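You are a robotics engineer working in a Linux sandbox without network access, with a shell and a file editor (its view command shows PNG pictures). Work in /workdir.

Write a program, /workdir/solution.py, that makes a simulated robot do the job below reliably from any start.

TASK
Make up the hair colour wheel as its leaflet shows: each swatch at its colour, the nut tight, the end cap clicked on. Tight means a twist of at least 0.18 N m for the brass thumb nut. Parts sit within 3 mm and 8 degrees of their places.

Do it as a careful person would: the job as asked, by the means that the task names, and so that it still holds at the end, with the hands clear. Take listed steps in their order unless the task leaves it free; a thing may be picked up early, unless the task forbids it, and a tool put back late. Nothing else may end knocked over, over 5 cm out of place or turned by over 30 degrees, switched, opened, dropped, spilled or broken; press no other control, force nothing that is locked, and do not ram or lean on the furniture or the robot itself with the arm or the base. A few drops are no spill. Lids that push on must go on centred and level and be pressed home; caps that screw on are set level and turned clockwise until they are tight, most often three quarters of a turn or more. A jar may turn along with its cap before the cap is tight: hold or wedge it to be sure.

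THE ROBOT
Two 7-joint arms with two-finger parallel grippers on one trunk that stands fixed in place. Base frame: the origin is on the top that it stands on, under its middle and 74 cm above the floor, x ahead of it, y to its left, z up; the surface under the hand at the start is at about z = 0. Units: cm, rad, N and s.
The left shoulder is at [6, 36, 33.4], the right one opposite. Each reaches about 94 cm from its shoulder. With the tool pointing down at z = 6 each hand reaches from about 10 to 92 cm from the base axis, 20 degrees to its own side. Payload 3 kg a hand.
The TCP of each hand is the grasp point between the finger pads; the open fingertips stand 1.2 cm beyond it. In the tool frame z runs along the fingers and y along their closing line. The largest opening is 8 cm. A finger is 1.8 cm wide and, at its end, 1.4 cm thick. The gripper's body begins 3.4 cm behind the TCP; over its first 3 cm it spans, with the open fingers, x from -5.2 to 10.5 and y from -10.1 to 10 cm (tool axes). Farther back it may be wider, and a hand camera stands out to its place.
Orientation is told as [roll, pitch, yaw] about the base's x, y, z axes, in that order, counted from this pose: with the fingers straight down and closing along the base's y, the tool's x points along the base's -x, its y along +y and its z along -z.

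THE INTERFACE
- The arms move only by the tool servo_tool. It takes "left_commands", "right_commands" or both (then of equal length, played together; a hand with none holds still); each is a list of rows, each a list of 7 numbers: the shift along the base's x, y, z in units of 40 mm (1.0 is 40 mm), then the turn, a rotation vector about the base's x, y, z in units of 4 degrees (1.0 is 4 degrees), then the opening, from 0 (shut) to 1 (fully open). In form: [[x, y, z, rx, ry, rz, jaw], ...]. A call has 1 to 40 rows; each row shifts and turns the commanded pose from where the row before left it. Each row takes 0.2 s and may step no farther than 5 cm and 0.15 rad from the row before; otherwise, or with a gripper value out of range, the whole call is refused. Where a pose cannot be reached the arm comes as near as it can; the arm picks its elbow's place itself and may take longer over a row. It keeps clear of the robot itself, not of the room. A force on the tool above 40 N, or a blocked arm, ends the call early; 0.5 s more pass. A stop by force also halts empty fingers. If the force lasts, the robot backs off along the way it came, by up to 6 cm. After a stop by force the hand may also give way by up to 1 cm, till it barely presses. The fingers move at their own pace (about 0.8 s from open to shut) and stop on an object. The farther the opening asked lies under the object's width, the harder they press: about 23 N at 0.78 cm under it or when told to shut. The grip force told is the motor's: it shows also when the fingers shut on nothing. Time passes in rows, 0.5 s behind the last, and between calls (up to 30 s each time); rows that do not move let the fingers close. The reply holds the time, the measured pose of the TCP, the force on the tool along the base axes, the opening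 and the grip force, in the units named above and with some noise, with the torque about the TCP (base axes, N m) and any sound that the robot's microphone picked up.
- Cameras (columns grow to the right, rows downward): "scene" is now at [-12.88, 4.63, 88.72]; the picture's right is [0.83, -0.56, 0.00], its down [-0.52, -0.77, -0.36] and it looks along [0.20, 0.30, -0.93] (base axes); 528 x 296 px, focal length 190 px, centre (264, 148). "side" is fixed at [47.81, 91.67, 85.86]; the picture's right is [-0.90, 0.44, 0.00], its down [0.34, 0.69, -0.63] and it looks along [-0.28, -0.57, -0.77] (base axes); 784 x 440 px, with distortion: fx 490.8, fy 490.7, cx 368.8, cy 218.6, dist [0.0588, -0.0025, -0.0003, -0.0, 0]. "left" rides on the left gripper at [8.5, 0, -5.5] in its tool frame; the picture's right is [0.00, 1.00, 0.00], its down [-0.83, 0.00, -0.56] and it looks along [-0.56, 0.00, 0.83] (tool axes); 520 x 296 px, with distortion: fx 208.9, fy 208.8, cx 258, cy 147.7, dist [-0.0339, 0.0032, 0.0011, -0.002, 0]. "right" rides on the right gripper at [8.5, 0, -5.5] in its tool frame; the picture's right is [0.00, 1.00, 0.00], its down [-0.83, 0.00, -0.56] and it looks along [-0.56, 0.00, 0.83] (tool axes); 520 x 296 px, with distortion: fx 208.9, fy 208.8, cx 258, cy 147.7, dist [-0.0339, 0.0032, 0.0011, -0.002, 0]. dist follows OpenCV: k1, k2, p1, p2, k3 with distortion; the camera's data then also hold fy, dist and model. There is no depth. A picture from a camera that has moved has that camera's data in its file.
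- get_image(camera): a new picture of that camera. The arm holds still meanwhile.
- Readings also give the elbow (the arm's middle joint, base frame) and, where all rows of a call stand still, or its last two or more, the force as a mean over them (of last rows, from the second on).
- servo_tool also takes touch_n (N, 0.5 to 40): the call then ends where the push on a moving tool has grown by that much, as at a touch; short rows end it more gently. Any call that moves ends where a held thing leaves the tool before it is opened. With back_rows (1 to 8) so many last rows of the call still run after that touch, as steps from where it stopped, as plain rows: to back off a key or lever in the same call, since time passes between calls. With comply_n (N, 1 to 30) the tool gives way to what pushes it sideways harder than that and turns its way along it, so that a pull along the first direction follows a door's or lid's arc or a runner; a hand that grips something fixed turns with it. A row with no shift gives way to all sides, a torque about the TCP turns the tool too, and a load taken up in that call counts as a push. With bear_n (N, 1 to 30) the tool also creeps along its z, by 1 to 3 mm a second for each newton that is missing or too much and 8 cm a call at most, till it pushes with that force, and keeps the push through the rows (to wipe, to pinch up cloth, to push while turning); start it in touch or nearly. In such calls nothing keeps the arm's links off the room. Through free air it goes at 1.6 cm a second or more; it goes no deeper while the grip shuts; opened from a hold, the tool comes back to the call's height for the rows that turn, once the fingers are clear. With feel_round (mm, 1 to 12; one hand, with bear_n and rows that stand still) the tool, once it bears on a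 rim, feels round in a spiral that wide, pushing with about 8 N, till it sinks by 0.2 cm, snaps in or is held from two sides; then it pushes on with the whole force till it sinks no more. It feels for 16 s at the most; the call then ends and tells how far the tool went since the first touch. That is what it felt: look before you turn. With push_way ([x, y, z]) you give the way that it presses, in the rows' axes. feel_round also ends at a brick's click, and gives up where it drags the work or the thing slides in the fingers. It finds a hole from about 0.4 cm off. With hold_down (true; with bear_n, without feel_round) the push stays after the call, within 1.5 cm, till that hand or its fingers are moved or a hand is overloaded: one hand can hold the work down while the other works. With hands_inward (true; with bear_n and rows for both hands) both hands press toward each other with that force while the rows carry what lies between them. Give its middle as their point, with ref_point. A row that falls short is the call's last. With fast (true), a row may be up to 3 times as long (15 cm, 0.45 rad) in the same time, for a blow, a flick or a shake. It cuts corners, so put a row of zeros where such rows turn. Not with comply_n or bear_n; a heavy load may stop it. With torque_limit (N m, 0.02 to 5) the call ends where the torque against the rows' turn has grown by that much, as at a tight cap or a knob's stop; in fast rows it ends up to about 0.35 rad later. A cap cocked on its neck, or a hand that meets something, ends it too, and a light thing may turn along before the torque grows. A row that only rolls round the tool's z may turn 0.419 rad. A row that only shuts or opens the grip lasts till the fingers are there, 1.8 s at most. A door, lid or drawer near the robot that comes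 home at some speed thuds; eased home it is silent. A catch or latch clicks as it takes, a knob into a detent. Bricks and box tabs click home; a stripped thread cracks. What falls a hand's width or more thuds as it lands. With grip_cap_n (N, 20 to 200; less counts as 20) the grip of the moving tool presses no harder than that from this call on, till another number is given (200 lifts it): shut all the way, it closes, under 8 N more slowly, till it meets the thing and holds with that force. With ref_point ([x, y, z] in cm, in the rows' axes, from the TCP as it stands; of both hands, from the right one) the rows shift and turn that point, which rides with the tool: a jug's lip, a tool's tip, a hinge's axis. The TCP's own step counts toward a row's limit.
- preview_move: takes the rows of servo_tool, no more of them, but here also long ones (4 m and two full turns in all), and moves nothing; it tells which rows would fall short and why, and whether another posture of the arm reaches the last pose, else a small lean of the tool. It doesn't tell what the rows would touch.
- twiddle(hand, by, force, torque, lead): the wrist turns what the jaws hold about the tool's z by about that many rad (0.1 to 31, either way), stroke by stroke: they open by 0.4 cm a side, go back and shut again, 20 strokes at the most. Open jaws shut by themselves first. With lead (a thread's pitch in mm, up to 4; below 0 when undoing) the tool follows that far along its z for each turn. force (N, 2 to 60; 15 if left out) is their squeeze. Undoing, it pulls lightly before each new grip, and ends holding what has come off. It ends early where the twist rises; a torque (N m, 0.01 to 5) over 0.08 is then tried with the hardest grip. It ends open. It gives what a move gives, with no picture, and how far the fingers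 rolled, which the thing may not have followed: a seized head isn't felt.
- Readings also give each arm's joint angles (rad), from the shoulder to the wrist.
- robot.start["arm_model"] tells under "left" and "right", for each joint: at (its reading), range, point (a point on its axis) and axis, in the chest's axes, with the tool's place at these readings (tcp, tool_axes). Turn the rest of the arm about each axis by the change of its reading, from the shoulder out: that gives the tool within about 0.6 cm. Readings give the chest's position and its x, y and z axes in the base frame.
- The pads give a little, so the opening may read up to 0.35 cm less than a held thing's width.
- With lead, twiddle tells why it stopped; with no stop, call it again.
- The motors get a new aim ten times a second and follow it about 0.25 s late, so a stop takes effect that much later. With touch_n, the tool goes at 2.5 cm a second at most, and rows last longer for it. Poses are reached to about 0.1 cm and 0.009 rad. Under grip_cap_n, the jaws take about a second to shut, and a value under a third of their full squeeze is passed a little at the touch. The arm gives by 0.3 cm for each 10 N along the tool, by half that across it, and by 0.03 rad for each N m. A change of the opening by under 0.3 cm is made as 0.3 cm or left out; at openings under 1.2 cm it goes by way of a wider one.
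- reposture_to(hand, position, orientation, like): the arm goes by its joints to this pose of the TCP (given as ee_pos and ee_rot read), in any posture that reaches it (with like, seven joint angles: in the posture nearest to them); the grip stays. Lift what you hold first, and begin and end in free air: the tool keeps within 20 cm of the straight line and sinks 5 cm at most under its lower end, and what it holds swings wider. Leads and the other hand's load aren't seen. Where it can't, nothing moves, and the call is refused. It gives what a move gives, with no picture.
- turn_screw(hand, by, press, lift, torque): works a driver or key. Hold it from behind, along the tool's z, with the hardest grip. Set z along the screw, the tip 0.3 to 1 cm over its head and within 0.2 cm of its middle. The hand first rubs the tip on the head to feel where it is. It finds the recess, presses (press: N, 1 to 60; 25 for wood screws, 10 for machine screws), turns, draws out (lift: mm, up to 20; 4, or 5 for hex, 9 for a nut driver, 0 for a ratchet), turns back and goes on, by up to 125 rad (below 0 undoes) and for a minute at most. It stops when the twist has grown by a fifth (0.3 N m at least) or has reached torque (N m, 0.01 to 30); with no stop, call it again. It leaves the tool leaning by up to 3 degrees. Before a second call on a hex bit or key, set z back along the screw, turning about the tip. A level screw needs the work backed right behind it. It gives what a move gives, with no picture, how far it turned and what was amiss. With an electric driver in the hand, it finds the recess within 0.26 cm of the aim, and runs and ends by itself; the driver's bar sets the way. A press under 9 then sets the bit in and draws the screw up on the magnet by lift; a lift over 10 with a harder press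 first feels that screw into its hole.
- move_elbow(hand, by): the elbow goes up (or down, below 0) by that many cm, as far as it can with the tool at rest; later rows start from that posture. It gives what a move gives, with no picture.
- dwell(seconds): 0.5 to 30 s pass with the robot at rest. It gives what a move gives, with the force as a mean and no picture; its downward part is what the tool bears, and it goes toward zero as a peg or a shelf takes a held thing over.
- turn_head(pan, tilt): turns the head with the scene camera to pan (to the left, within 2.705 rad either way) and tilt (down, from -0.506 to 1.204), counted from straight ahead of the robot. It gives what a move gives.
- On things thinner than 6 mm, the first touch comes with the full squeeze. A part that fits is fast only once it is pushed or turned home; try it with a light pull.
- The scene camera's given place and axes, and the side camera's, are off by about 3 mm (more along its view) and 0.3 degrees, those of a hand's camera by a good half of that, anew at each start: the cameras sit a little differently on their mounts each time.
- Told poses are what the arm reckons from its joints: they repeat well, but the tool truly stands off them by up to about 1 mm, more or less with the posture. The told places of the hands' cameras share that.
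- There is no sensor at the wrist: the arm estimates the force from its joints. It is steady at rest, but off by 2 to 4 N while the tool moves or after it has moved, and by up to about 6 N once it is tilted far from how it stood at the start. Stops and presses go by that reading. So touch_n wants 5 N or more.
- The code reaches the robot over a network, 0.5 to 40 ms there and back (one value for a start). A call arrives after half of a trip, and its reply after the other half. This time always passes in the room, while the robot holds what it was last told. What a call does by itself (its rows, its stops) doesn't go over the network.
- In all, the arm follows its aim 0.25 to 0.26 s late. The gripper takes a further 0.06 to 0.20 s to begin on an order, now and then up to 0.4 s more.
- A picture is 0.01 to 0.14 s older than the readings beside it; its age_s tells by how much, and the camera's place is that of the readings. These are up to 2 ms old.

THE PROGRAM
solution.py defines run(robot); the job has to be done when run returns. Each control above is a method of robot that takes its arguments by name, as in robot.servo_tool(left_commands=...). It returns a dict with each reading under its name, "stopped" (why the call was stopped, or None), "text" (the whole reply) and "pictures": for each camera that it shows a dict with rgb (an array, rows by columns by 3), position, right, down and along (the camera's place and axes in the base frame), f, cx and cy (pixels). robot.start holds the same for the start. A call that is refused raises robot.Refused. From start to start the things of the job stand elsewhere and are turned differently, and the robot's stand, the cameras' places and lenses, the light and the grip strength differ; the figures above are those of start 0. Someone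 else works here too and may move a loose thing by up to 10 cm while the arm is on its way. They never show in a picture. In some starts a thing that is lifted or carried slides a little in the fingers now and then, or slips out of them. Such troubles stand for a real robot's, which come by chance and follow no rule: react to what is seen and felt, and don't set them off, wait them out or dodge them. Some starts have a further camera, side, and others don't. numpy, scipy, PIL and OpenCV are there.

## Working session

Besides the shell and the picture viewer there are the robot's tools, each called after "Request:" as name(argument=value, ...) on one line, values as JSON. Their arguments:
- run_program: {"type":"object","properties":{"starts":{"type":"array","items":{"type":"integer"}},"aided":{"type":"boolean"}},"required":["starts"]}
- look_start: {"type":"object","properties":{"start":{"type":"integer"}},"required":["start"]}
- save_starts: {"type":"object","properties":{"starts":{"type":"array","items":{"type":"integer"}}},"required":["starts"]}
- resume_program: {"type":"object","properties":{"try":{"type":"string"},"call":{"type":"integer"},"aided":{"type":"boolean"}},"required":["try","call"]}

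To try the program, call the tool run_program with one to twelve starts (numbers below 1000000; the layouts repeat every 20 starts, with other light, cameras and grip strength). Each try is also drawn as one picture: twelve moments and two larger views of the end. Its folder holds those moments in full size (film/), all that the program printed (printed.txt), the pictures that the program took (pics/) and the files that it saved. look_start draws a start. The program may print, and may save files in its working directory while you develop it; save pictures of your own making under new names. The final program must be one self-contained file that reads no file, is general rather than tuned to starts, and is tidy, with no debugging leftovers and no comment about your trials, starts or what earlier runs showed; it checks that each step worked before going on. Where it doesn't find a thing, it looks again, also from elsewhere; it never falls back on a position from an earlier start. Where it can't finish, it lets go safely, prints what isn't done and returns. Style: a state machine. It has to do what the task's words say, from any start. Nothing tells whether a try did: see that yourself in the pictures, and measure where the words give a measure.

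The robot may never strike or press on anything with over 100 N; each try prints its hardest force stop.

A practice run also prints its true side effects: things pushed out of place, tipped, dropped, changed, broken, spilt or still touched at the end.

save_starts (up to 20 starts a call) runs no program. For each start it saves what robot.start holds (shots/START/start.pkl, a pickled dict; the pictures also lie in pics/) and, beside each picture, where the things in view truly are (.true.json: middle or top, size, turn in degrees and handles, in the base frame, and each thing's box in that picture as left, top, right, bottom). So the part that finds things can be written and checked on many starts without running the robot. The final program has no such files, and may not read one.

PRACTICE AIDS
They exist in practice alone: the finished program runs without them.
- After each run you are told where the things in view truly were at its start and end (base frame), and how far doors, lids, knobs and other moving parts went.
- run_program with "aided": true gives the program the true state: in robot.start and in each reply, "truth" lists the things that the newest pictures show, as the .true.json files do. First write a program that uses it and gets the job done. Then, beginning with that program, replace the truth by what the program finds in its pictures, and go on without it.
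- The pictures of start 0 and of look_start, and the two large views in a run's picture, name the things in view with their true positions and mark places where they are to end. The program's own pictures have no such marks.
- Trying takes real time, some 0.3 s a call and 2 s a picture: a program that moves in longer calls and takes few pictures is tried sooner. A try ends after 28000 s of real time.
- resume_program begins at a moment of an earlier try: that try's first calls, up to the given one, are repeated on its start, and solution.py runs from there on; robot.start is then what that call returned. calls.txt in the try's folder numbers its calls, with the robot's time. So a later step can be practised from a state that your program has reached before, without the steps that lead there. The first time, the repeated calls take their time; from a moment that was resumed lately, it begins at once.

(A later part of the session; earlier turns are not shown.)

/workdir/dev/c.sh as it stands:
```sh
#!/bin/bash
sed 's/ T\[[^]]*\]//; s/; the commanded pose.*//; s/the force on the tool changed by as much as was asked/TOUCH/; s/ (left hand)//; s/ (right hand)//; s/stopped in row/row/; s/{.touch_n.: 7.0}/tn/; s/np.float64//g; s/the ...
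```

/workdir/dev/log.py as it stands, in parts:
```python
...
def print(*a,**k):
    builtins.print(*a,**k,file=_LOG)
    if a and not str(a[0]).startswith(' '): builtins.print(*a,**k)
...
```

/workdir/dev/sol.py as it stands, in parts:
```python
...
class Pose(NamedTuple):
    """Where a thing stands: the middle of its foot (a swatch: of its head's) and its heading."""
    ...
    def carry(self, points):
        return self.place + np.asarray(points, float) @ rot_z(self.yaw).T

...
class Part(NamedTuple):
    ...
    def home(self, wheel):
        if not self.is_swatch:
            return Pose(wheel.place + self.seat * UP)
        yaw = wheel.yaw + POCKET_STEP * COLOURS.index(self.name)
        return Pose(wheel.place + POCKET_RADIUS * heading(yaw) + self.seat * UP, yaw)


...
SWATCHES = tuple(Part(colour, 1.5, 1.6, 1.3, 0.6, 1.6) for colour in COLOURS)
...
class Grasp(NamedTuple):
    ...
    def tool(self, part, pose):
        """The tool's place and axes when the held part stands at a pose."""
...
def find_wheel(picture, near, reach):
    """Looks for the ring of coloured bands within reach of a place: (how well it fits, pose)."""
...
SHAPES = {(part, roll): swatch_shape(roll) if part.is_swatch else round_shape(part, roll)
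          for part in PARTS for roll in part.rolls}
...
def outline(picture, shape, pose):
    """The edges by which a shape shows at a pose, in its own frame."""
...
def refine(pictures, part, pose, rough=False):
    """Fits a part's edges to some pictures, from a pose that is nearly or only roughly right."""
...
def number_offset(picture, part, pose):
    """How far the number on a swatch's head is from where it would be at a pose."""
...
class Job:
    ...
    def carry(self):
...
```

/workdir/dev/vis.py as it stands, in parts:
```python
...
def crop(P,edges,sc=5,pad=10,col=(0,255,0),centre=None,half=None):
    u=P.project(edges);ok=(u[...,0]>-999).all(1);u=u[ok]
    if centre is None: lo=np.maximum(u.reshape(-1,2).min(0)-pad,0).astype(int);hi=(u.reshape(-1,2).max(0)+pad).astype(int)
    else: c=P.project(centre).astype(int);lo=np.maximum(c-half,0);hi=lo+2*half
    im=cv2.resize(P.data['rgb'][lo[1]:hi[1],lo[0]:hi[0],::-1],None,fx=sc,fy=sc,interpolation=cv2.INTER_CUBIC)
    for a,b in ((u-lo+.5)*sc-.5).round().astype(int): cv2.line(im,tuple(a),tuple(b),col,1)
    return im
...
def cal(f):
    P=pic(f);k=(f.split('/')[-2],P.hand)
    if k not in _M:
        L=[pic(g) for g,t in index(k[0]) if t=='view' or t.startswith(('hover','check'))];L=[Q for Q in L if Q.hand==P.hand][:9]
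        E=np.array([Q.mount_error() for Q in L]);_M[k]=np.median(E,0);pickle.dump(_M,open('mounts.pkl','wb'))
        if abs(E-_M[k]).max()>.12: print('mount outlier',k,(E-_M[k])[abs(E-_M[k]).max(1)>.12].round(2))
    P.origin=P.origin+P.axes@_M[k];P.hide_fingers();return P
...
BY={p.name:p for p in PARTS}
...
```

View /workdir/runs/047_start229/film.png

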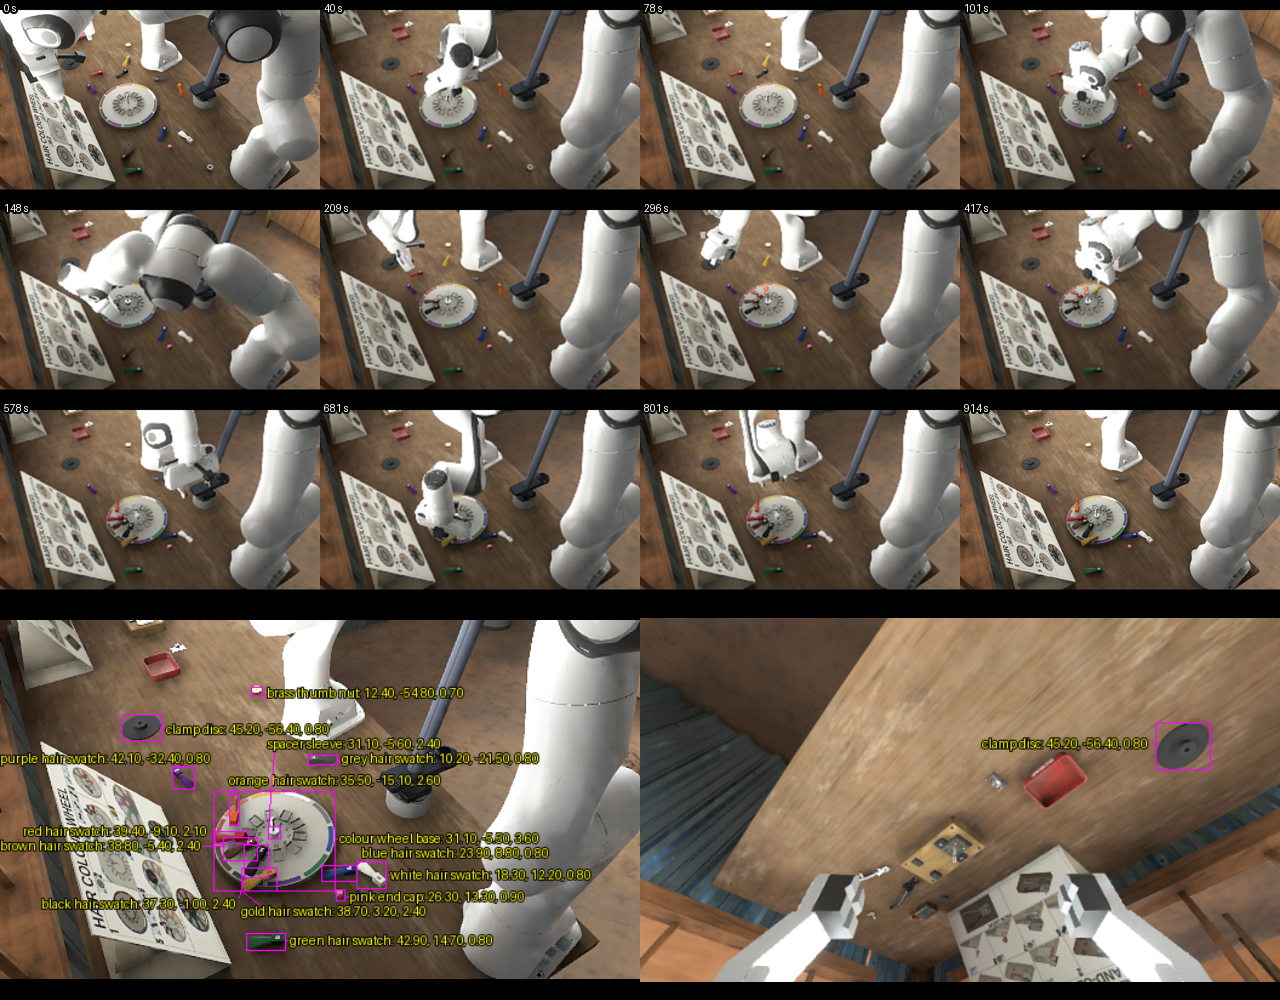

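```bash
cd /workdir/runs/047_start229; sed -n 206,300p log.txt | ../../dev/c.sh
```

```text
     PLAN gold left [0. 0. 0.] direct None room 4.41
  #199 pic left hover gold
     SEE 199 gold n1 r0 [ 35.6 -35.3   0. ] f0.46
  #201 t336.7 servo l tn p[36.01,-35.29,3.37] r[-0.002,-0.003,-0.044] F[-2.3,0.3,0.2] g2.69 
  #202 t338.6 servo l tn p[36.08,-35.36,1.87] r[0.002,0.003,-0.042] F[-2.4,-3.0,0.8] g2.69 
  #203 t339.7 servo l  p[36.09,-35.37,1.91] r[0.0,0.003,-0.042] F[-1.6,-3.4,2.2] g1.44 
  #204 t340.8 servo l  p[35.95,-35.29,7.67] r[0.002,0.003,-0.042] F[-0.5,-1.9,-0.4] g1.44 
  #205 t343.5 repos l  p[40.61,-23.69,14.94] r[0.231,0.103,-1.354] F[-0.1,-0.8,0.8] g1.44 dq 0.01 
  #206 t345.9 repos l  p[26.15,-18.2,9.96] r[-0.003,0.002,-2.505] F[-1.5,-1.6,1.5] g1.44 dq 0.01 
  #207 pic left wheel gold
  #209 t348.9 servo l tn p[25.95,-18.25,4.41] r[0.003,-0.001,-2.511] F[-0.8,-0.6,2.0] g1.44 
  #210 t351.8 servo l tn p[25.96,-18.34,3.62] r[0.002,-0.001,-2.511] F[-0.1,-0.8,1.9] g1.44 row 11: TOUCH
  #211 t353.2 servo l  p[25.97,-18.34,3.61] r[0.002,-0.001,-2.511] F[0.0,-1.5,1.3] g2.14 
  #212 t354.5 servo l  p[26.16,-18.15,9.88] r[0.002,-0.001,-2.511] F[0.2,-1.0,0.8] g2.14 
  #213 t357.0 repos l  p[34.05,-8.09,14.24] r[0.129,0.152,2.622] F[-0.2,-1.9,0.6] g2.14 dq 0.01 
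  #214 t358.9 repos l  p[31.05,-9.72,16.19] r[0.0,0.489,1.569] F[-1.5,-0.9,0.6] g2.14 dq 0.12 
  #215 t360.2 servo l  p[30.97,-9.7,16.16] r[0.0,0.491,1.569] F[-1.0,-0.8,0.7] g7.97 
  #216 pic left over-check gold
     SITS 216 gold False [-0.05 -0.04  0.  ] 0.45
gold: it does not sit in its place
  #218 t361.2 servo l  p[30.97,-9.7,16.16] r[0.0,0.491,1.569] F[-0.8,-1.1,0.8] g7.97 
  #219 t363.7 repos l  p[43.72,1.46,25.26] r[-0.654,0.466,2.365] F[-1.7,-1.0,1.1] g7.97 dq 0.05 
  #220 t366.2 repos l  p[50.21,58.58,37.49] r[0.12,0.557,-1.305] F[-0.5,-0.9,-0.8] g7.97 dq 0.04 
  #221 t368.8 repos l  p[4.78,80.71,42.45] r[-0.008,0.005,0.798] F[-1.3,-2.1,1.0] g7.97 dq 0.01 
  #222 t370.7 repos r  p[45.07,-52.69,27.81] r[-0.047,0.318,0.335] F[-0.5,0.2,-0.4] g2.34 dq 0.02 
  #223 t372.7 repos r  p[30.94,-9.7,16.13] r[0.0,0.494,1.573] F[0.6,-1.2,0.3] g2.34 dq 0.04 
  #224 t374.0 servo r  p[30.98,-9.74,16.11] r[0.0,0.49,1.571] F[1.4,0.8,0.9] g8.0 
  #225 pic right over-search gold
     SITS 225 gold False [-0.12  0.06  0.  ] 0.43
  #226 t375.4 repos r  p[30.94,-4.75,23.19] r[-0.004,0.489,1.569] F[2.0,0.0,-2.1] g8.0 dq 0.00 
  #227 pic right search gold
  #228 t377.3 repos r  p[35.0,-30.62,23.14] r[-0.002,0.485,1.568] F[1.3,0.9,1.5] g8.0 dq 0.02 
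  #229 pic right search gold
!! onwheel 229 gold None 0
  #230 t383.0 repos r  p[34.26,-8.49,16.68] r[-0.117,-0.39,0.949] F[1.5,1.2,0.1] g8.0 dq 0.07 
  #231 t385.7 repos r  p[24.33,-19.24,9.41] r[0.002,0.003,-1.4] F[1.0,1.3,-0.4] g8.0 dq 0.02 
  #232 pic right examine gold
  #233 t389.0 repos r  p[49.12,-46.36,25.74] r[-0.047,-0.324,0.381] F[1.8,2.4,-0.2] g8.0 dq 0.07 
  #234 t391.7 repos r  p[4.81,-80.67,42.51] r[0.007,0.005,-0.798] F[0.0,0.6,-0.8] g8.0 dq 0.02 
  #235 t394.4 repos l  p[39.54,66.65,37.84] r[0.018,-0.066,-0.454] F[-2.2,-1.8,0.2] g7.97 dq 0.04 
  #236 t396.6 repos l  p[51.34,31.32,33.37] r[0.089,-0.094,-1.696] F[-0.2,-2.0,-0.2] g7.97 dq 0.01 
  #237 t399.3 repos l  p[24.33,-19.24,9.41] r[0.001,0.002,2.096] F[-0.8,-0.6,2.2] g7.97 dq 0.04 
  #238 pic left examine gold
  #239 t403.2 repos l  p[25.45,-8.09,14.12] r[-0.007,0.003,-1.894] F[-1.4,-1.3,0.1] g7.97 dq 0.04 
  #240 t407.0 repos l  p[24.39,-19.25,9.37] r[0.004,-0.002,0.349] F[-0.5,-0.5,0.3] g7.97 dq 0.02 
  #241 pic left examine gold
     SEE 241 gold n3 r0 [ 25.5 -18.6   1.8] f0.60
  #242 t417.0 servo l  p[24.39,-19.25,9.38] r[0.003,-0.002,0.347] F[-0.5,-0.5,0.4] g2.24 
  #243 t419.9 repos l  p[27.88,-21.73,13.29] r[0.08,-0.086,-1.307] F[0.3,-0.3,-1.4] g2.24 dq 0.04 
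  #244 t422.3 repos l  p[25.47,-18.64,9.26] r[0.0,-0.002,-2.499] F[0.3,0.2,0.1] g2.24 dq 0.01 
     PLAN gold left [0. 0. 0.] fetch [38.   3.4  0. ] room 0.71
  #245 pic left hover gold
     SEE 245 gold n1 r0 [ 25.5 -18.6   1.8] f0.60
  #247 t424.6 servo l tn p[25.5,-18.57,4.83] r[0.0,-0.002,-2.506] F[-0.3,-1.4,-0.6] g2.24 
  #248 t427.9 servo l tn p[25.45,-18.64,3.29] r[0.0,-0.002,-2.506] F[-1.3,0.8,-0.7] g2.24 
  #249 t428.9 servo l  p[25.43,-18.62,3.29] r[0.0,-0.002,-2.506] F[-2.1,1.5,-0.6] g2.11 
gold: it is not in the fingers, which stand 2.11 cm apart
  #251 t430.2 servo l  p[25.47,-18.58,10.01] r[-0.002,0.006,-2.51] F[-1.1,-0.8,-7.4] g2.14 
  #252 t432.7 repos l  p[31.48,-3.25,13.82] r[-0.046,0.023,-1.227] F[-0.5,-2.1,-0.3] g1.63 dq 0.02 
  #253 t434.8 repos l  p[38.1,3.43,5.5] r[-0.002,0.0,-0.007] F[-1.1,-2.1,0.5] g1.63 dq 0.01 
  #255 t436.8 servo l tn p[37.97,3.4,3.58] r[-0.002,0.0,0.0] F[-3.2,-1.0,2.4] g1.6 row 7: TOUCH
  #256 t437.6 servo l  p[37.92,3.42,3.62] r[-0.007,0.002,-0.002] F[-1.6,0.7,2.9] g1.98 row 1: LIMIT 40 N (the readings are from after the stop)
  #257 t438.5 servo l  p[38.01,3.4,3.7] r[-0.002,-0.004,-0.002] F[-0.8,0.0,4.6] g2.46 
  #258 t439.2 servo l  p[38.03,3.4,5.42] r[0.002,0.003,-0.002] F[-0.8,-0.3,-0.3] g2.46 
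  #259 t441.2 repos l  p[39.16,3.44,7.82] r[-0.003,0.002,-0.698] F[-1.3,-0.7,-2.4] g2.46 dq 0.06 
  #260 t442.6 servo l  p[39.14,3.43,7.8] r[-0.004,0.002,-0.696] F[-1.3,-0.9,-2.4] g8.0 
  #261 pic left examine gold
  #262 t445.2 repos l  p[37.91,-1.88,8.98] r[0.08,-0.04,-2.04] F[-1.0,-1.8,-1.2] g8.0 dq 0.01 
  #263 t447.7 repos l  p[39.09,3.44,7.8] r[-0.001,-0.002,-3.142] F[-0.1,-1.6,-1.1] g8.0 dq 0.03 
  #264 pic left examine gold
  #265 t451.5 repos l  p[35.35,10.98,7.51] r[0.016,-0.105,-0.984] F[0.6,-1.2,0.3] g8.0 dq 0.03 
  #266 t455.1 repos l  p[39.13,3.38,7.77] r[0.003,0.004,1.046] F[-1.6,-0.6,0.5] g8.0 dq 0.02 
  #267 pic left examine gold
     SEE 267 gold n3 r3 [36.8  3.3  0. ] f0.37
  #268 t459.9 servo l  p[39.14,3.39,7.78] r[0.002,-0.002,1.046] F[-1.4,-0.7,0.4] g2.69 
  #269 t463.4 repos l  p[39.59,7.27,9.26] r[0.033,-0.132,-0.928] F[0.8,0.6,1.5] g2.69 dq 0.02 
  #270 t467.2 repos l  p[36.81,3.29,5.49] r[0.0,0.004,2.876] F[0.5,-0.6,-0.2] g2.69 dq 0.01 
     PLAN gold left [180.   0.   0.] fetch [38.   3.4  0. ] room 3.23
  #271 pic left hover gold
     SEE 271 gold n1 r3 [36.2  3.8  0. ] f0.39
  #273 t469.1 servo l tn p[36.17,3.75,3.04] r[-0.002,-0.005,2.928] F[-0.2,-0.9,0.4] g2.69 
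  #274 t470.3 servo l tn p[36.18,3.74,2.89] r[-0.002,-0.005,2.928] F[-0.6,-0.7,0.8] g2.69 row 3: TOUCH
gold: the fingers met something on their way down
  #276 t471.2 servo l  p[36.2,3.84,6.88] r[-0.002,-0.005,2.928] F[-1.0,-2.1,2.2] g2.69 
  #277 t473.5 repos l  p[52.19,28.09,32.26] r[0.113,0.07,-1.745] F[-0.3,-0.5,1.0] g2.69 dq 0.02 
  #278 t475.4 repos l  p[40.98,66.31,37.25] r[0.061,0.018,-0.475] F[-1.2,0.2,-0.1] g2.69 dq 0.04 
  #279 t478.2 repos l  p[4.74,80.75,42.44] r[-0.005,0.003,0.801] F[-0.5,-1.5,0.9] g2.69 dq 0.01 
  #280 t480.1 repos r  p[45.18,-52.71,27.86] r[-0.042,0.321,0.333] F[0.3,0.5,1.4] g8.0 dq 0.04 
  #281 t482.0 repos r  p[31.11,-9.64,16.13] r[0.0,0.492,1.567] F[0.6,1.0,0.6] g8.0 dq 0.03 
  #282 pic right over-search gold
     SITS 282 gold False [0.41 0.75 0.  ] 0.02
  #283 t484.5 repos r  p[36.31,8.81,23.16] r[0.002,0.489,1.569] F[1.6,0.9,0.4] g8.0 dq 0.01 
  #284 pic right search gold
  #285 t486.3 repos r  p[36.84,8.27,23.12] r[0.0,0.49,1.568] F[0.6,1.8,0.3] g8.0 dq 0.01 
  #286 pic right search gold
```

```bash
cd /workdir/dev; cat vis.py data.py | head -80; cat s2.py
```

```text
from sol import *
from data import index,load
def pic(f):
    c,r=load(f);h=r['hand'];R=Rotation.from_euler('xyz',r[h+'_ee_rot']).as_matrix()@TOOL_DOWN
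    P=Picture(c,np.array(r[h+'_ee_pos']),R,r[h+'_finger_gap']);P.r=r;P.hand=h;P.f=f;P.T={t['name']:t for t in r.get('truth') or []};return P
def crop(P,edges,sc=5,pad=10,col=(0,255,0),centre=None,half=None):
    u=P.project(edges);ok=(u[...,0]>-999).all(1);u=u[ok]
    if centre is None: lo=np.maximum(u.reshape(-1,2).min(0)-pad,0).astype(int);hi=(u.reshape(-1,2).max(0)+pad).astype(int)
    else: c=P.project(centre).astype(int);lo=np.maximum(c-half,0);hi=lo+2*half
    im=cv2.resize(P.data['rgb'][lo[1]:hi[1],lo[0]:hi[0],::-1],None,fx=sc,fy=sc,interpolation=cv2.INTER_CUBIC)
    for a,b in ((u-lo+.5)*sc-.5).round().astype(int): cv2.line(im,tuple(a),tuple(b),col,1)
    return im
import pickle,os
_M=pickle.load(open('mounts.pkl','rb')) if os.path.exists('mounts.pkl') else {}
def cal(f):
    P=pic(f);k=(f.split('/')[-2],P.hand)
    if k not in _M:
        L=[pic(g) for g,t in index(k[0]) if t=='view' or t.startswith(('hover','check'))];L=[Q for Q in L if Q.hand==P.hand][:9]
        E=np.array([Q.mount_error() for Q in L]);_M[k]=np.median(E,0);pickle.dump(_M,open('mounts.pkl','wb'))
        if abs(E-_M[k]).max()>.12: print('mount outlier',k,(E-_M[k])[abs(E-_M[k]).max(1)>.12].round(2))
    P.origin=P.origin+P.axes@_M[k];P.hide_fingers();return P
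def tname(n): return {'sleeve':'spacer sleeve','disc':'clamp disc','nut':'brass thumb nut','cap':'pink end cap'}.get(n,n+' hair swatch')
def tpose(part,t):
    a=np.radians(t['yaw']+90);p=np.array([*t['centre'][:2],t['foot_top_z'][0]])
    return Pose(p-2.2*heading(a),a) if part.is_swatch else Pose(p)
def twheel(P):
    W=P.T['colour wheel base'];return Pose(np.array([*W['centre'][:2],0]),np.radians(W['yaw']+90))
BY={p.name:p for p in PARTS}
np.set_printoptions(precision=3,suppress=True,linewidth=200)
import glob,pickle,os,numpy as np
def index(pat='03[01]*'):
    """list of (file, tag)"""
    out=[]
    for d in sorted(glob.glob('/workdir/runs/'+pat)):
        for l in open(d+'/log.txt') if os.path.exists(d+'/log.txt') else ():
            w=l.split()
            if len(w)>2 and w[1]=='pic': out.append((f'{d}/p{int(w[0][1:]):04d}.pkl',' '.join(w[3:])))
    return out
def load(f): return pickle.load(open(f,'rb'))
from vis import *
# swatch seat test statistics
R=[]
for f,t in index('03[2-9]*'):
    if t.split()[0] not in('check','over-check','over-search','over-survey'): continue
    P=cal(f)
    if 'colour wheel base' not in P.T: continue
    Wt=twheel(P)
    if np.linalg.norm((P.origin-Wt.place)[:2])>4 or P.origin[2]<22: continue
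    fit,W=find_wheel(P,Wt.place,3)
    for p in SWATCHES:
        T=P.T.get(tname(p.name));h=p.home(W)
        there=bool(T) and np.linalg.norm(tpose(p,T).place-p.home(Wt).place)<.3
        if there and tname('disc') in P.T and P.T[tname('disc')]['centre'][2]>3: continue
        s=refine([P],p,h);R.append((p.name,there,fitness([P],p,s),np.linalg.norm(s.place-h.place),abs(wrap(s.yaw-h.yaw)),*abs(number_offset(P,p,h)),sits_at([P],p,h),f[-26:]))
for p in SWATCHES:
    for th in(1,0):
        A=np.array([r[2:8] for r in R if r[0]==p.name and r[1]==th],float)
        print(p.name,th,len(A),'fit',np.percentile(A[:,0],[0,5,50,100]).round(2),'max',A[:,1:5].max(0).round(2) if th else '','pass',A[:,5].sum())
for r in [r for r in R if r[1]!=r[7] or r[1] and r[2]<.36][:30]: print(r[0],r[1],np.round(r[2:7],2),r[-1],r[-2])
```

```bash
cd /workdir/dev; cat > t1.py <<'E'
from vis import *
ims=[]
for n in (216,225,232,238,241,245):
    P=cal(f'/workdir/runs/047_start229/p{n:04d}.pkl')
    if n<230: fit,W=find_wheel(P,np.array([31,-14.5,0]),3)
    p=BY['gold'];h=p.home(W)
    print(n,W,number_offset(P,p,h),[number_offset(P,q,q.home(W)).round(2) for q in SWATCHES[:4]])
    im=crop(P,h.carry(SHAPES[p,0].faces[0][0]),sc=8 if n<230 else 4,centre=h.carry([1,0,1]),half=25 if n<230 else 50);ims.append(cv2.resize(im,(400,400)))
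cv2.imwrite('../a.png',np.vstack([np.hstack(ims[:3]),np.hstack(ims[3:])]))
E
python t1.py
```

```text
216 Pose(place=array([ 30.987, -14.637,   0.   ]), yaw=np.float64(0.005), roll=0) [-0.6   0.01] [array([-0.09,  0.06]), array([-0.1 ,  0.08]), array([-0.1 , -0.02]), array([-0.1 , -0.11])]
225 Pose(place=array([ 31.062, -14.588,   0.   ]), yaw=np.float64(0.00375), roll=0) [-0.521  0.025] [array([-0.12,  0.06]), array([-0.1 ,  0.07]), array([-0.1 , -0.04]), array([-0.09, -0.11])]
232 Pose(place=array([ 31.062, -14.588,   0.   ]), yaw=np.float64(0.00375), roll=0) [-0.502 -0.248] [array([-0.13,  0.13]), array([-0.23,  0.1 ]), array([-0.13, -0.04]), array([-0.07, -0.15])]
238 Pose(place=array([ 31.062, -14.588,   0.   ]), yaw=np.float64(0.00375), roll=0) [-0.279  0.098] [array([-0.1 ,  0.14]), array([-0.14,  0.14]), array([-0.18, -0.03]), array([-0.16, -0.18])]
241 Pose(place=array([ 31.062, -14.588,   0.   ]), yaw=np.float64(0.00375), roll=0) [0.488 0.006] [array([-0.1 ,  0.03]), array([-0.07,  0.1 ]), array([-0.09,  0.01]), array([-0.12, -0.05])]
245 Pose(place=array([ 31.062, -14.588,   0.   ]), yaw=np.float64(0.00375), roll=0) [-0.746  0.028] [array([ 0., -0.]), array([-0.15, -0.17]), array([-0.1 , -0.08]), array([-0.08, -0.17])]
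```

View /workdir/a.png

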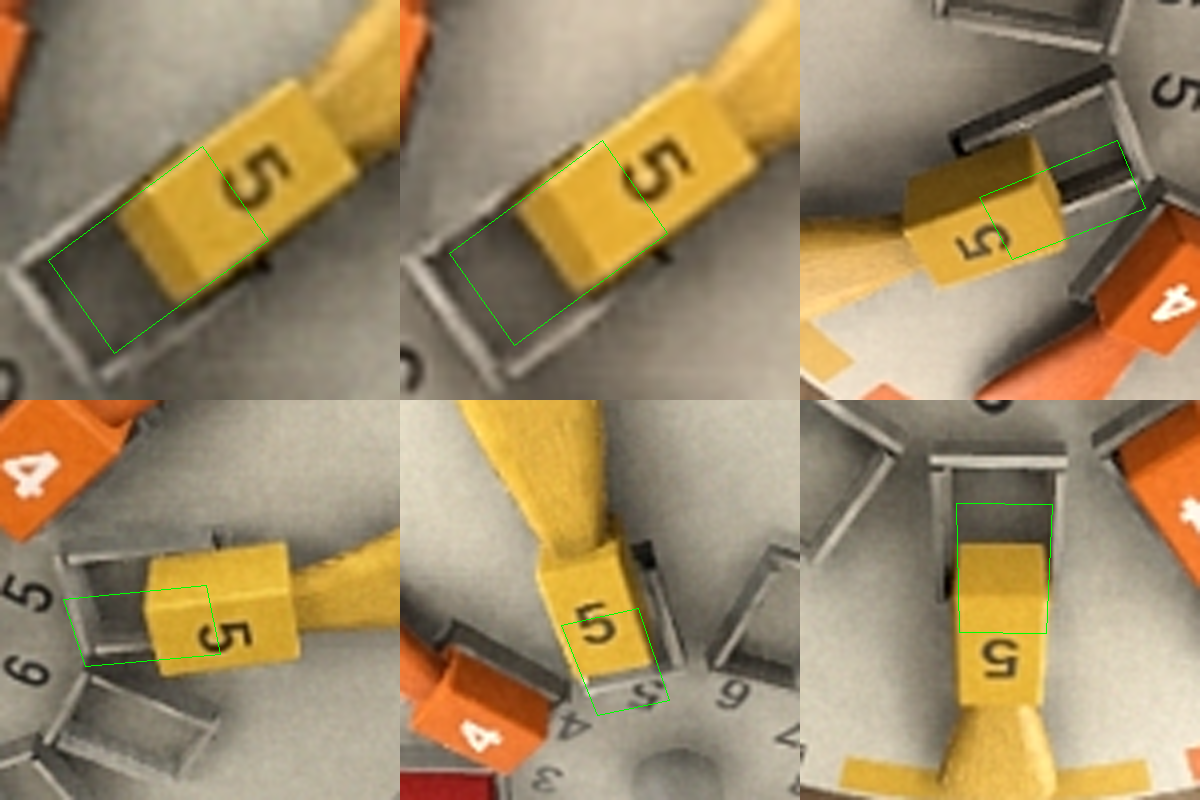

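```bash
cd /workdir/dev; cat > t2.py <<'E'
from vis import *
import re,sys
ims=[]
def held(run):
    g=None
    for l in open(run+'/log.txt'):
        m=re.match(r'\s+PLAN (\w+) (\w+) \[(.*?)\] (\w+)',l)
        if m: g=(BY[m[1]],Grasp(m[2],*np.radians([float(x) for x in m[3].split()])))
        w=l.split()
        if len(w)>3 and w[1]=='pic' and w[3]=='wheel' and g and g[0].is_swatch: yield f'{run}/p{int(w[0][1:]):04d}.pkl',*g
def nominal(P,p,g):
    ax=P.axes;yaw=np.arctan2(-ax[0,1],ax[1,1])-g.turn
    pl,_=g.tool(p,Pose(np.zeros(3),yaw));return Pose(P.place-pl,yaw)
if __name__=='__main__':
  for run in ('047_start229','047_start205'):
    for f,p,g in held('/workdir/runs/'+run):
        P=cal(f);q=nominal(P,p,g);print(f[-22:],p.name,np.degrees(g[1:3]).round())
        ims.append(cv2.resize(crop(P,q.carry(outline(P,SHAPES[p,0],q)),sc=2,centre=P.place,half=70),(240,240)))
  ims+= [ims[0]*0]*(-len(ims)%6)
  cv2.imwrite('../a.png',np.vstack([np.hstack(ims[i:i+6]) for i in range(0,len(ims),6)]))
E
python t2.py
```

```text
047_start229/p0082.pkl black [ 0. 30.]
047_start229/p0103.pkl brown [180.   0.]
047_start229/p0129.pkl red [ 0. 20.]
047_start229/p0166.pkl orange [0. 0.]
047_start229/p0207.pkl gold [0. 0.]
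mount outlier ('047_start205', 'left') [[ 0.17 -0.01 -0.08]]
047_start205/p0108.pkl black [ 0. 30.]
047_start205/p0138.pkl brown [  0. -10.]
047_start205/p0182.pkl brown [180.   0.]
047_start205/p0205.pkl red [ 0. 20.]
047_start205/p0230.pkl orange [180. -10.]
047_start205/p0255.pkl gold [  0. -18.]
047_start205/p0287.pkl white [  0. -10.]
047_start205/p0312.pkl grey [  0. -18.]
047_start205/p0339.pkl blue [  0. -18.]
047_start205/p0392.pkl blue [  0. -18.]
047_start205/p0423.pkl green [0. 0.]
047_start205/p0449.pkl purple [  0. -10.]
```

View /workdir/a.png

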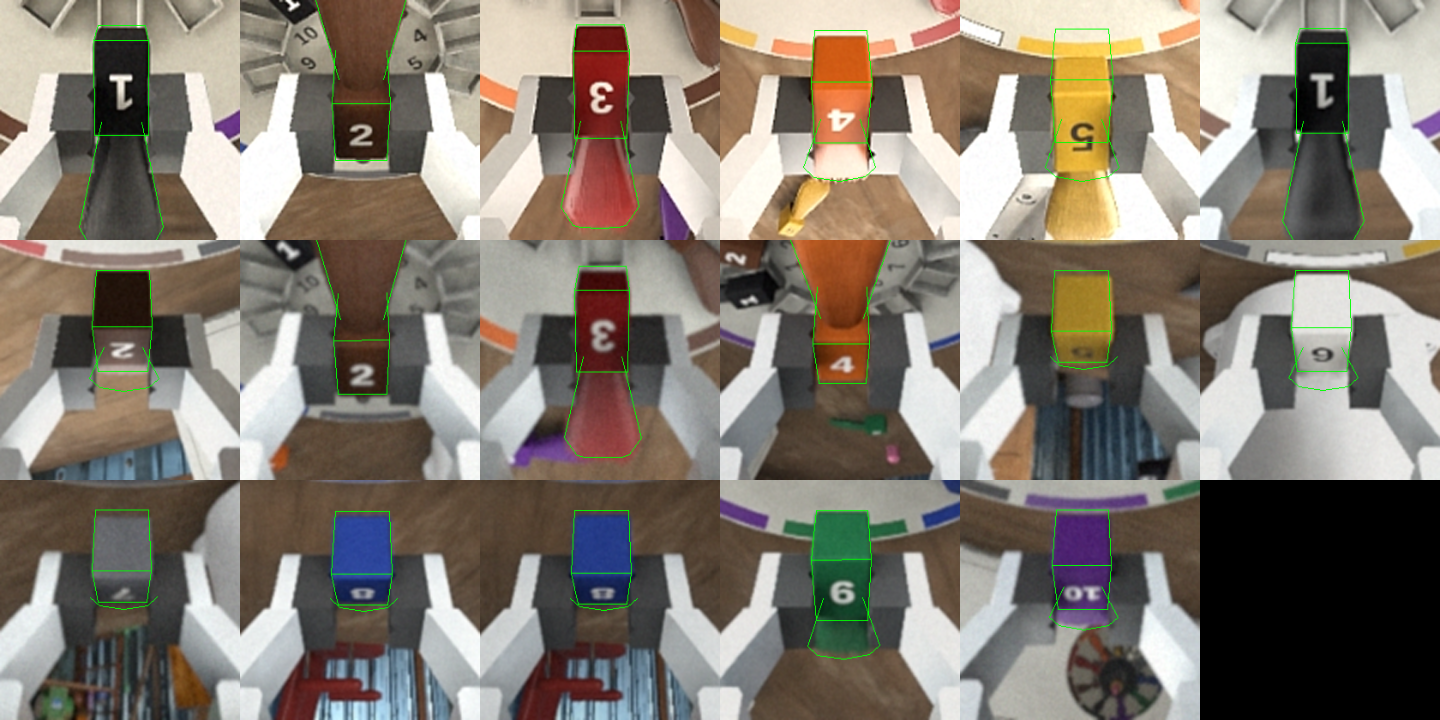

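```bash
cd /workdir/runs/047_start229; sed -n 188,208p log.txt | ../../dev/c.sh; cd ../047_start205; grep -n "^brown\|^blue" log.txt; sed -n '/#138 pic/,/^brown/p;/#339 pic/,/^blue/p' log.txt | ../../dev/c.sh 1
cd /workdir/dev; cat > t1.py <<'E'
from vis import *
ims=[]
p=BY['gold']
P=cal('/workdir/runs/047_start229/p0199.pkl');q=refine([P],p,Pose(np.array([35.6,-35.3,0]),-0.04));print(q)
ims.append(cv2.resize(crop(P,q.carry(outline(P,SHAPES[p,0],q)),sc=4,centre=q.place,half=60),(524,524))[:296*2])
ims=[cv2.resize(ims[0],(592,592))]
ims.append(np.vstack([cal(f'/workdir/runs/047_start205/p{n:04d}.pkl').data['rgb'][...,::-1] for n in (138,339)]))
cv2.imwrite('../a.png',np.hstack(ims))
E
python t1.py
```

```text
     PLAN gold right [  0.  45. -38.] fetch [ 35.  -35.6   0. ] room 6.29
  #181 pic right hover gold
     SEE 181 gold n1 r0 [ 17.2 -44.4   0. ] f0.67
  #183 t308.1 servo r tn p[18.76,-44.4,3.33] r[-0.002,0.794,0.073] F[1.4,0.7,1.4] g5.06 
  #184 t310.2 servo r tn p[17.86,-44.33,1.74] r[0.002,0.788,0.07] F[0.0,0.0,2.9] g5.06 
  #185 t311.5 servo r  p[17.84,-44.33,1.73] r[-0.003,0.782,0.066] F[-0.1,0.3,2.5] g1.44 
  #186 t312.4 servo r  p[19.62,-44.22,5.05] r[0.004,0.785,0.07] F[-0.3,1.9,-0.9] g1.44 
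  #187 t313.5 repos r  p[33.68,-54.78,10.58] r[-0.085,0.342,-0.253] F[-1.4,1.9,0.0] g1.44 dq 0.04 
  #188 t315.6 repos r  p[37.34,-35.71,5.0] r[-0.004,0.784,-0.003] F[-0.5,-0.5,-0.7] g1.44 dq 0.00 
  #190 t317.7 servo r tn p[36.04,-35.54,3.11] r[-0.004,0.784,-0.003] F[0.5,0.2,2.1] g1.44 row 8: TOUCH
  #191 t318.6 servo r  p[35.98,-35.48,3.16] r[0.002,0.787,0.0] F[-0.1,-0.4,1.3] g2.34 
  #192 t320.2 servo r  p[37.38,-35.57,5.0] r[0.002,0.787,0.0] F[-1.2,0.4,0.1] g2.34 
  #193 t322.2 repos r  p[56.47,-43.84,26.82] r[0.04,0.043,0.199] F[0.8,0.8,-0.1] g2.34 dq 0.03 
  #194 t324.8 repos r  p[4.64,-80.71,42.48] r[0.011,0.009,-0.798] F[2.6,0.9,-0.4] g2.34 dq 0.01 
  #195 t326.9 servo l  p[4.63,80.73,42.48] r[-0.005,0.003,0.796] F[-0.3,-0.8,0.6] g2.69 
  #196 t329.3 repos l  p[49.52,62.79,39.58] r[0.183,0.161,0.026] F[-0.6,-1.3,-0.6] g2.69 dq 0.04 
  #197 t331.6 repos l  p[56.08,7.7,35.93] r[0.377,0.138,-0.777] F[0.4,-1.4,-0.4] g2.69 dq 0.03 
  #198 t334.3 repos l  p[35.39,-35.56,7.77] r[0.002,0.0,0.002] F[-0.3,-0.4,1.0] g2.69 dq 0.02 
     PLAN gold left [0. 0. 0.] direct None room 4.41
  #199 pic left hover gold
     SEE 199 gold n1 r0 [ 35.6 -35.3   0. ] f0.46
153:brown: it has slid in the fingers
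366:blue: it does not go into its pocket
  #138 pic left wheel brown
  #140 t247.6 servo l tn p[33.04,29.98,4.47] r[0.0,-0.176,-0.705] F[0.7,-0.4,-0.4] g1.44 q[-0.5,0.3,0.4,2.7,-2.4,-0.0,1.5] 
  #141 t249.5 servo l tn p[33.08,30.05,4.04] r[0.0,-0.176,-0.705] F[1.3,0.0,-0.3] g1.44 q[-0.6,0.3,0.4,2.7,-2.4,-0.0,1.5] row 7: TOUCH
  #142 t251.6 servo l {'touch_n': 10} p[32.77,30.32,4.16] r[0.0,-0.178,-0.705] F[5.5,-3.3,2.2] g1.44 q[-0.6,0.3,0.4,2.7,-2.4,-0.0,1.5] 
  #143 t253.1 servo l tn p[32.78,30.3,4.12] r[0.0,-0.178,-0.705] F[5.9,-2.8,2.5] g1.44 q[-0.6,0.3,0.4,2.7,-2.4,-0.0,1.5] row 5: TOUCH
  #144 t253.8 servo l  p[32.61,30.35,4.5] r[0.0,-0.176,-0.705] F[1.2,-1.3,-0.8] g1.44 q[-0.6,0.3,0.4,2.7,-2.4,-0.0,1.5] 
  #145 t254.7 servo l tn p[33.23,30.32,4.62] r[0.0,-0.176,-0.705] F[0.0,-0.6,0.3] g1.44 q[-0.5,0.3,0.4,2.7,-2.3,-0.0,1.5] 
  #146 t256.6 servo l tn p[33.23,30.3,4.33] r[0.0,-0.176,-0.705] F[-0.9,-1.0,-0.5] g1.44 q[-0.6,0.3,0.4,2.7,-2.4,-0.0,1.5] row 7: TOUCH
  #147 t258.5 servo l {'touch_n': 10} p[32.94,30.54,4.34] r[0.002,-0.171,-0.699] F[0.9,0.2,0.5] g1.44 q[-0.6,0.3,0.4,2.7,-2.4,-0.0,1.5] 
  #148 t259.7 servo l tn p[32.94,30.54,4.35] r[0.002,-0.171,-0.699] F[1.5,0.3,0.0] g1.44 q[-0.6,0.3,0.4,2.7,-2.4,-0.0,1.5] row 3: TOUCH
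brown: it has slid in the fingers
  #339 pic left wheel blue
  #341 t565.6 servo l tn p[27.09,39.68,4.57] r[0.0,-0.314,1.812] F[1.1,-0.8,0.4] g1.44 q[0.5,0.4,-0.1,2.8,2.3,-0.3,-0.0] 
  #342 t568.0 servo l tn p[27.04,39.59,4.03] r[-0.002,-0.314,1.812] F[0.8,-1.2,1.0] g1.44 q[0.5,0.4,-0.1,2.8,2.2,-0.3,-0.0] row 9: TOUCH
  #343 t569.9 servo l {'touch_n': 10} p[27.1,39.33,4.07] r[-0.004,-0.318,1.813] F[3.6,2.8,-0.8] g1.44 q[0.5,0.4,-0.1,2.8,2.3,-0.3,-0.0] 
  #344 t571.2 servo l tn p[27.11,39.34,4.04] r[-0.003,-0.321,1.815] F[-0.6,1.7,0.5] g1.44 q[0.5,0.4,-0.1,2.8,2.3,-0.3,0.0] row 4: TOUCH
  #345 t571.9 servo l  p[27.06,39.18,4.47] r[0.004,-0.309,1.813] F[1.0,-0.3,0.6] g1.44 q[0.5,0.4,-0.0,2.8,2.3,-0.3,-0.0] 
  #346 t572.6 servo l tn p[26.79,39.52,4.58] r[0.005,-0.318,1.814] F[1.2,-0.7,-0.6] g1.44 q[0.5,0.4,-0.1,2.8,2.3,-0.3,-0.0] 
  #347 t574.4 servo l tn p[26.78,39.55,4.3] r[-0.003,-0.32,1.806] F[1.3,-0.8,0.7] g1.44 q[0.5,0.4,-0.1,2.8,2.2,-0.3,0.0] row 6: TOUCH
  #348 t576.3 servo l {'touch_n': 10} p[26.98,39.1,4.29] r[0.004,-0.311,1.815] F[0.3,0.8,-0.7] g1.44 q[0.5,0.4,-0.0,2.8,2.3,-0.3,-0.0] 
  #349 t577.5 servo l tn p[26.97,39.1,4.29] r[0.004,-0.311,1.813] F[1.5,0.7,-0.1] g1.44 q[0.5,0.4,-0.0,2.8,2.3,-0.3,-0.0] row 3: TOUCH
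  #350 t578.2 servo l  p[26.97,39.09,4.81] r[0.004,-0.311,1.815] F[1.6,-0.3,-1.9] g1.44 q[0.4,0.4,-0.0,2.8,2.3,-0.3,-0.0] 
  #351 t579.1 servo l tn p[27.28,39.64,4.5] r[-0.005,-0.313,1.808] F[2.7,0.3,-0.1] g1.44 q[0.5,0.4,-0.1,2.8,2.2,-0.3,-0.0] 
  #352 t580.9 servo l tn p[27.26,39.66,4.3] r[-0.007,-0.313,1.808] F[3.3,-0.2,1.1] g1.44 q[0.5,0.4,-0.1,2.8,2.2,-0.3,0.0] row 6: TOUCH
  #353 t582.8 servo l {'touch_n': 10} p[27.37,39.14,4.3] r[0.005,-0.317,1.813] F[1.2,-0.5,0.9] g1.44 q[0.4,0.4,-0.0,2.8,2.3,-0.3,-0.0] 
  #354 t584.1 servo l tn p[27.36,39.15,4.2] r[0.005,-0.317,1.813] F[0.5,-0.9,1.1] g1.44 q[0.5,0.4,-0.0,2.8,2.3,-0.3,-0.0] row 4: TOUCH
  #355 t584.9 servo l  p[27.43,39.19,4.69] r[0.004,-0.317,1.813] F[2.0,0.6,-0.8] g1.44 q[0.4,0.4,-0.0,2.8,2.3,-0.3,-0.1] 
blue: it does not go into its pocket
Pose(place=array([ 36.375, -35.35 ,   0.   ]), yaw=np.float64(-0.04625), roll=0)
```

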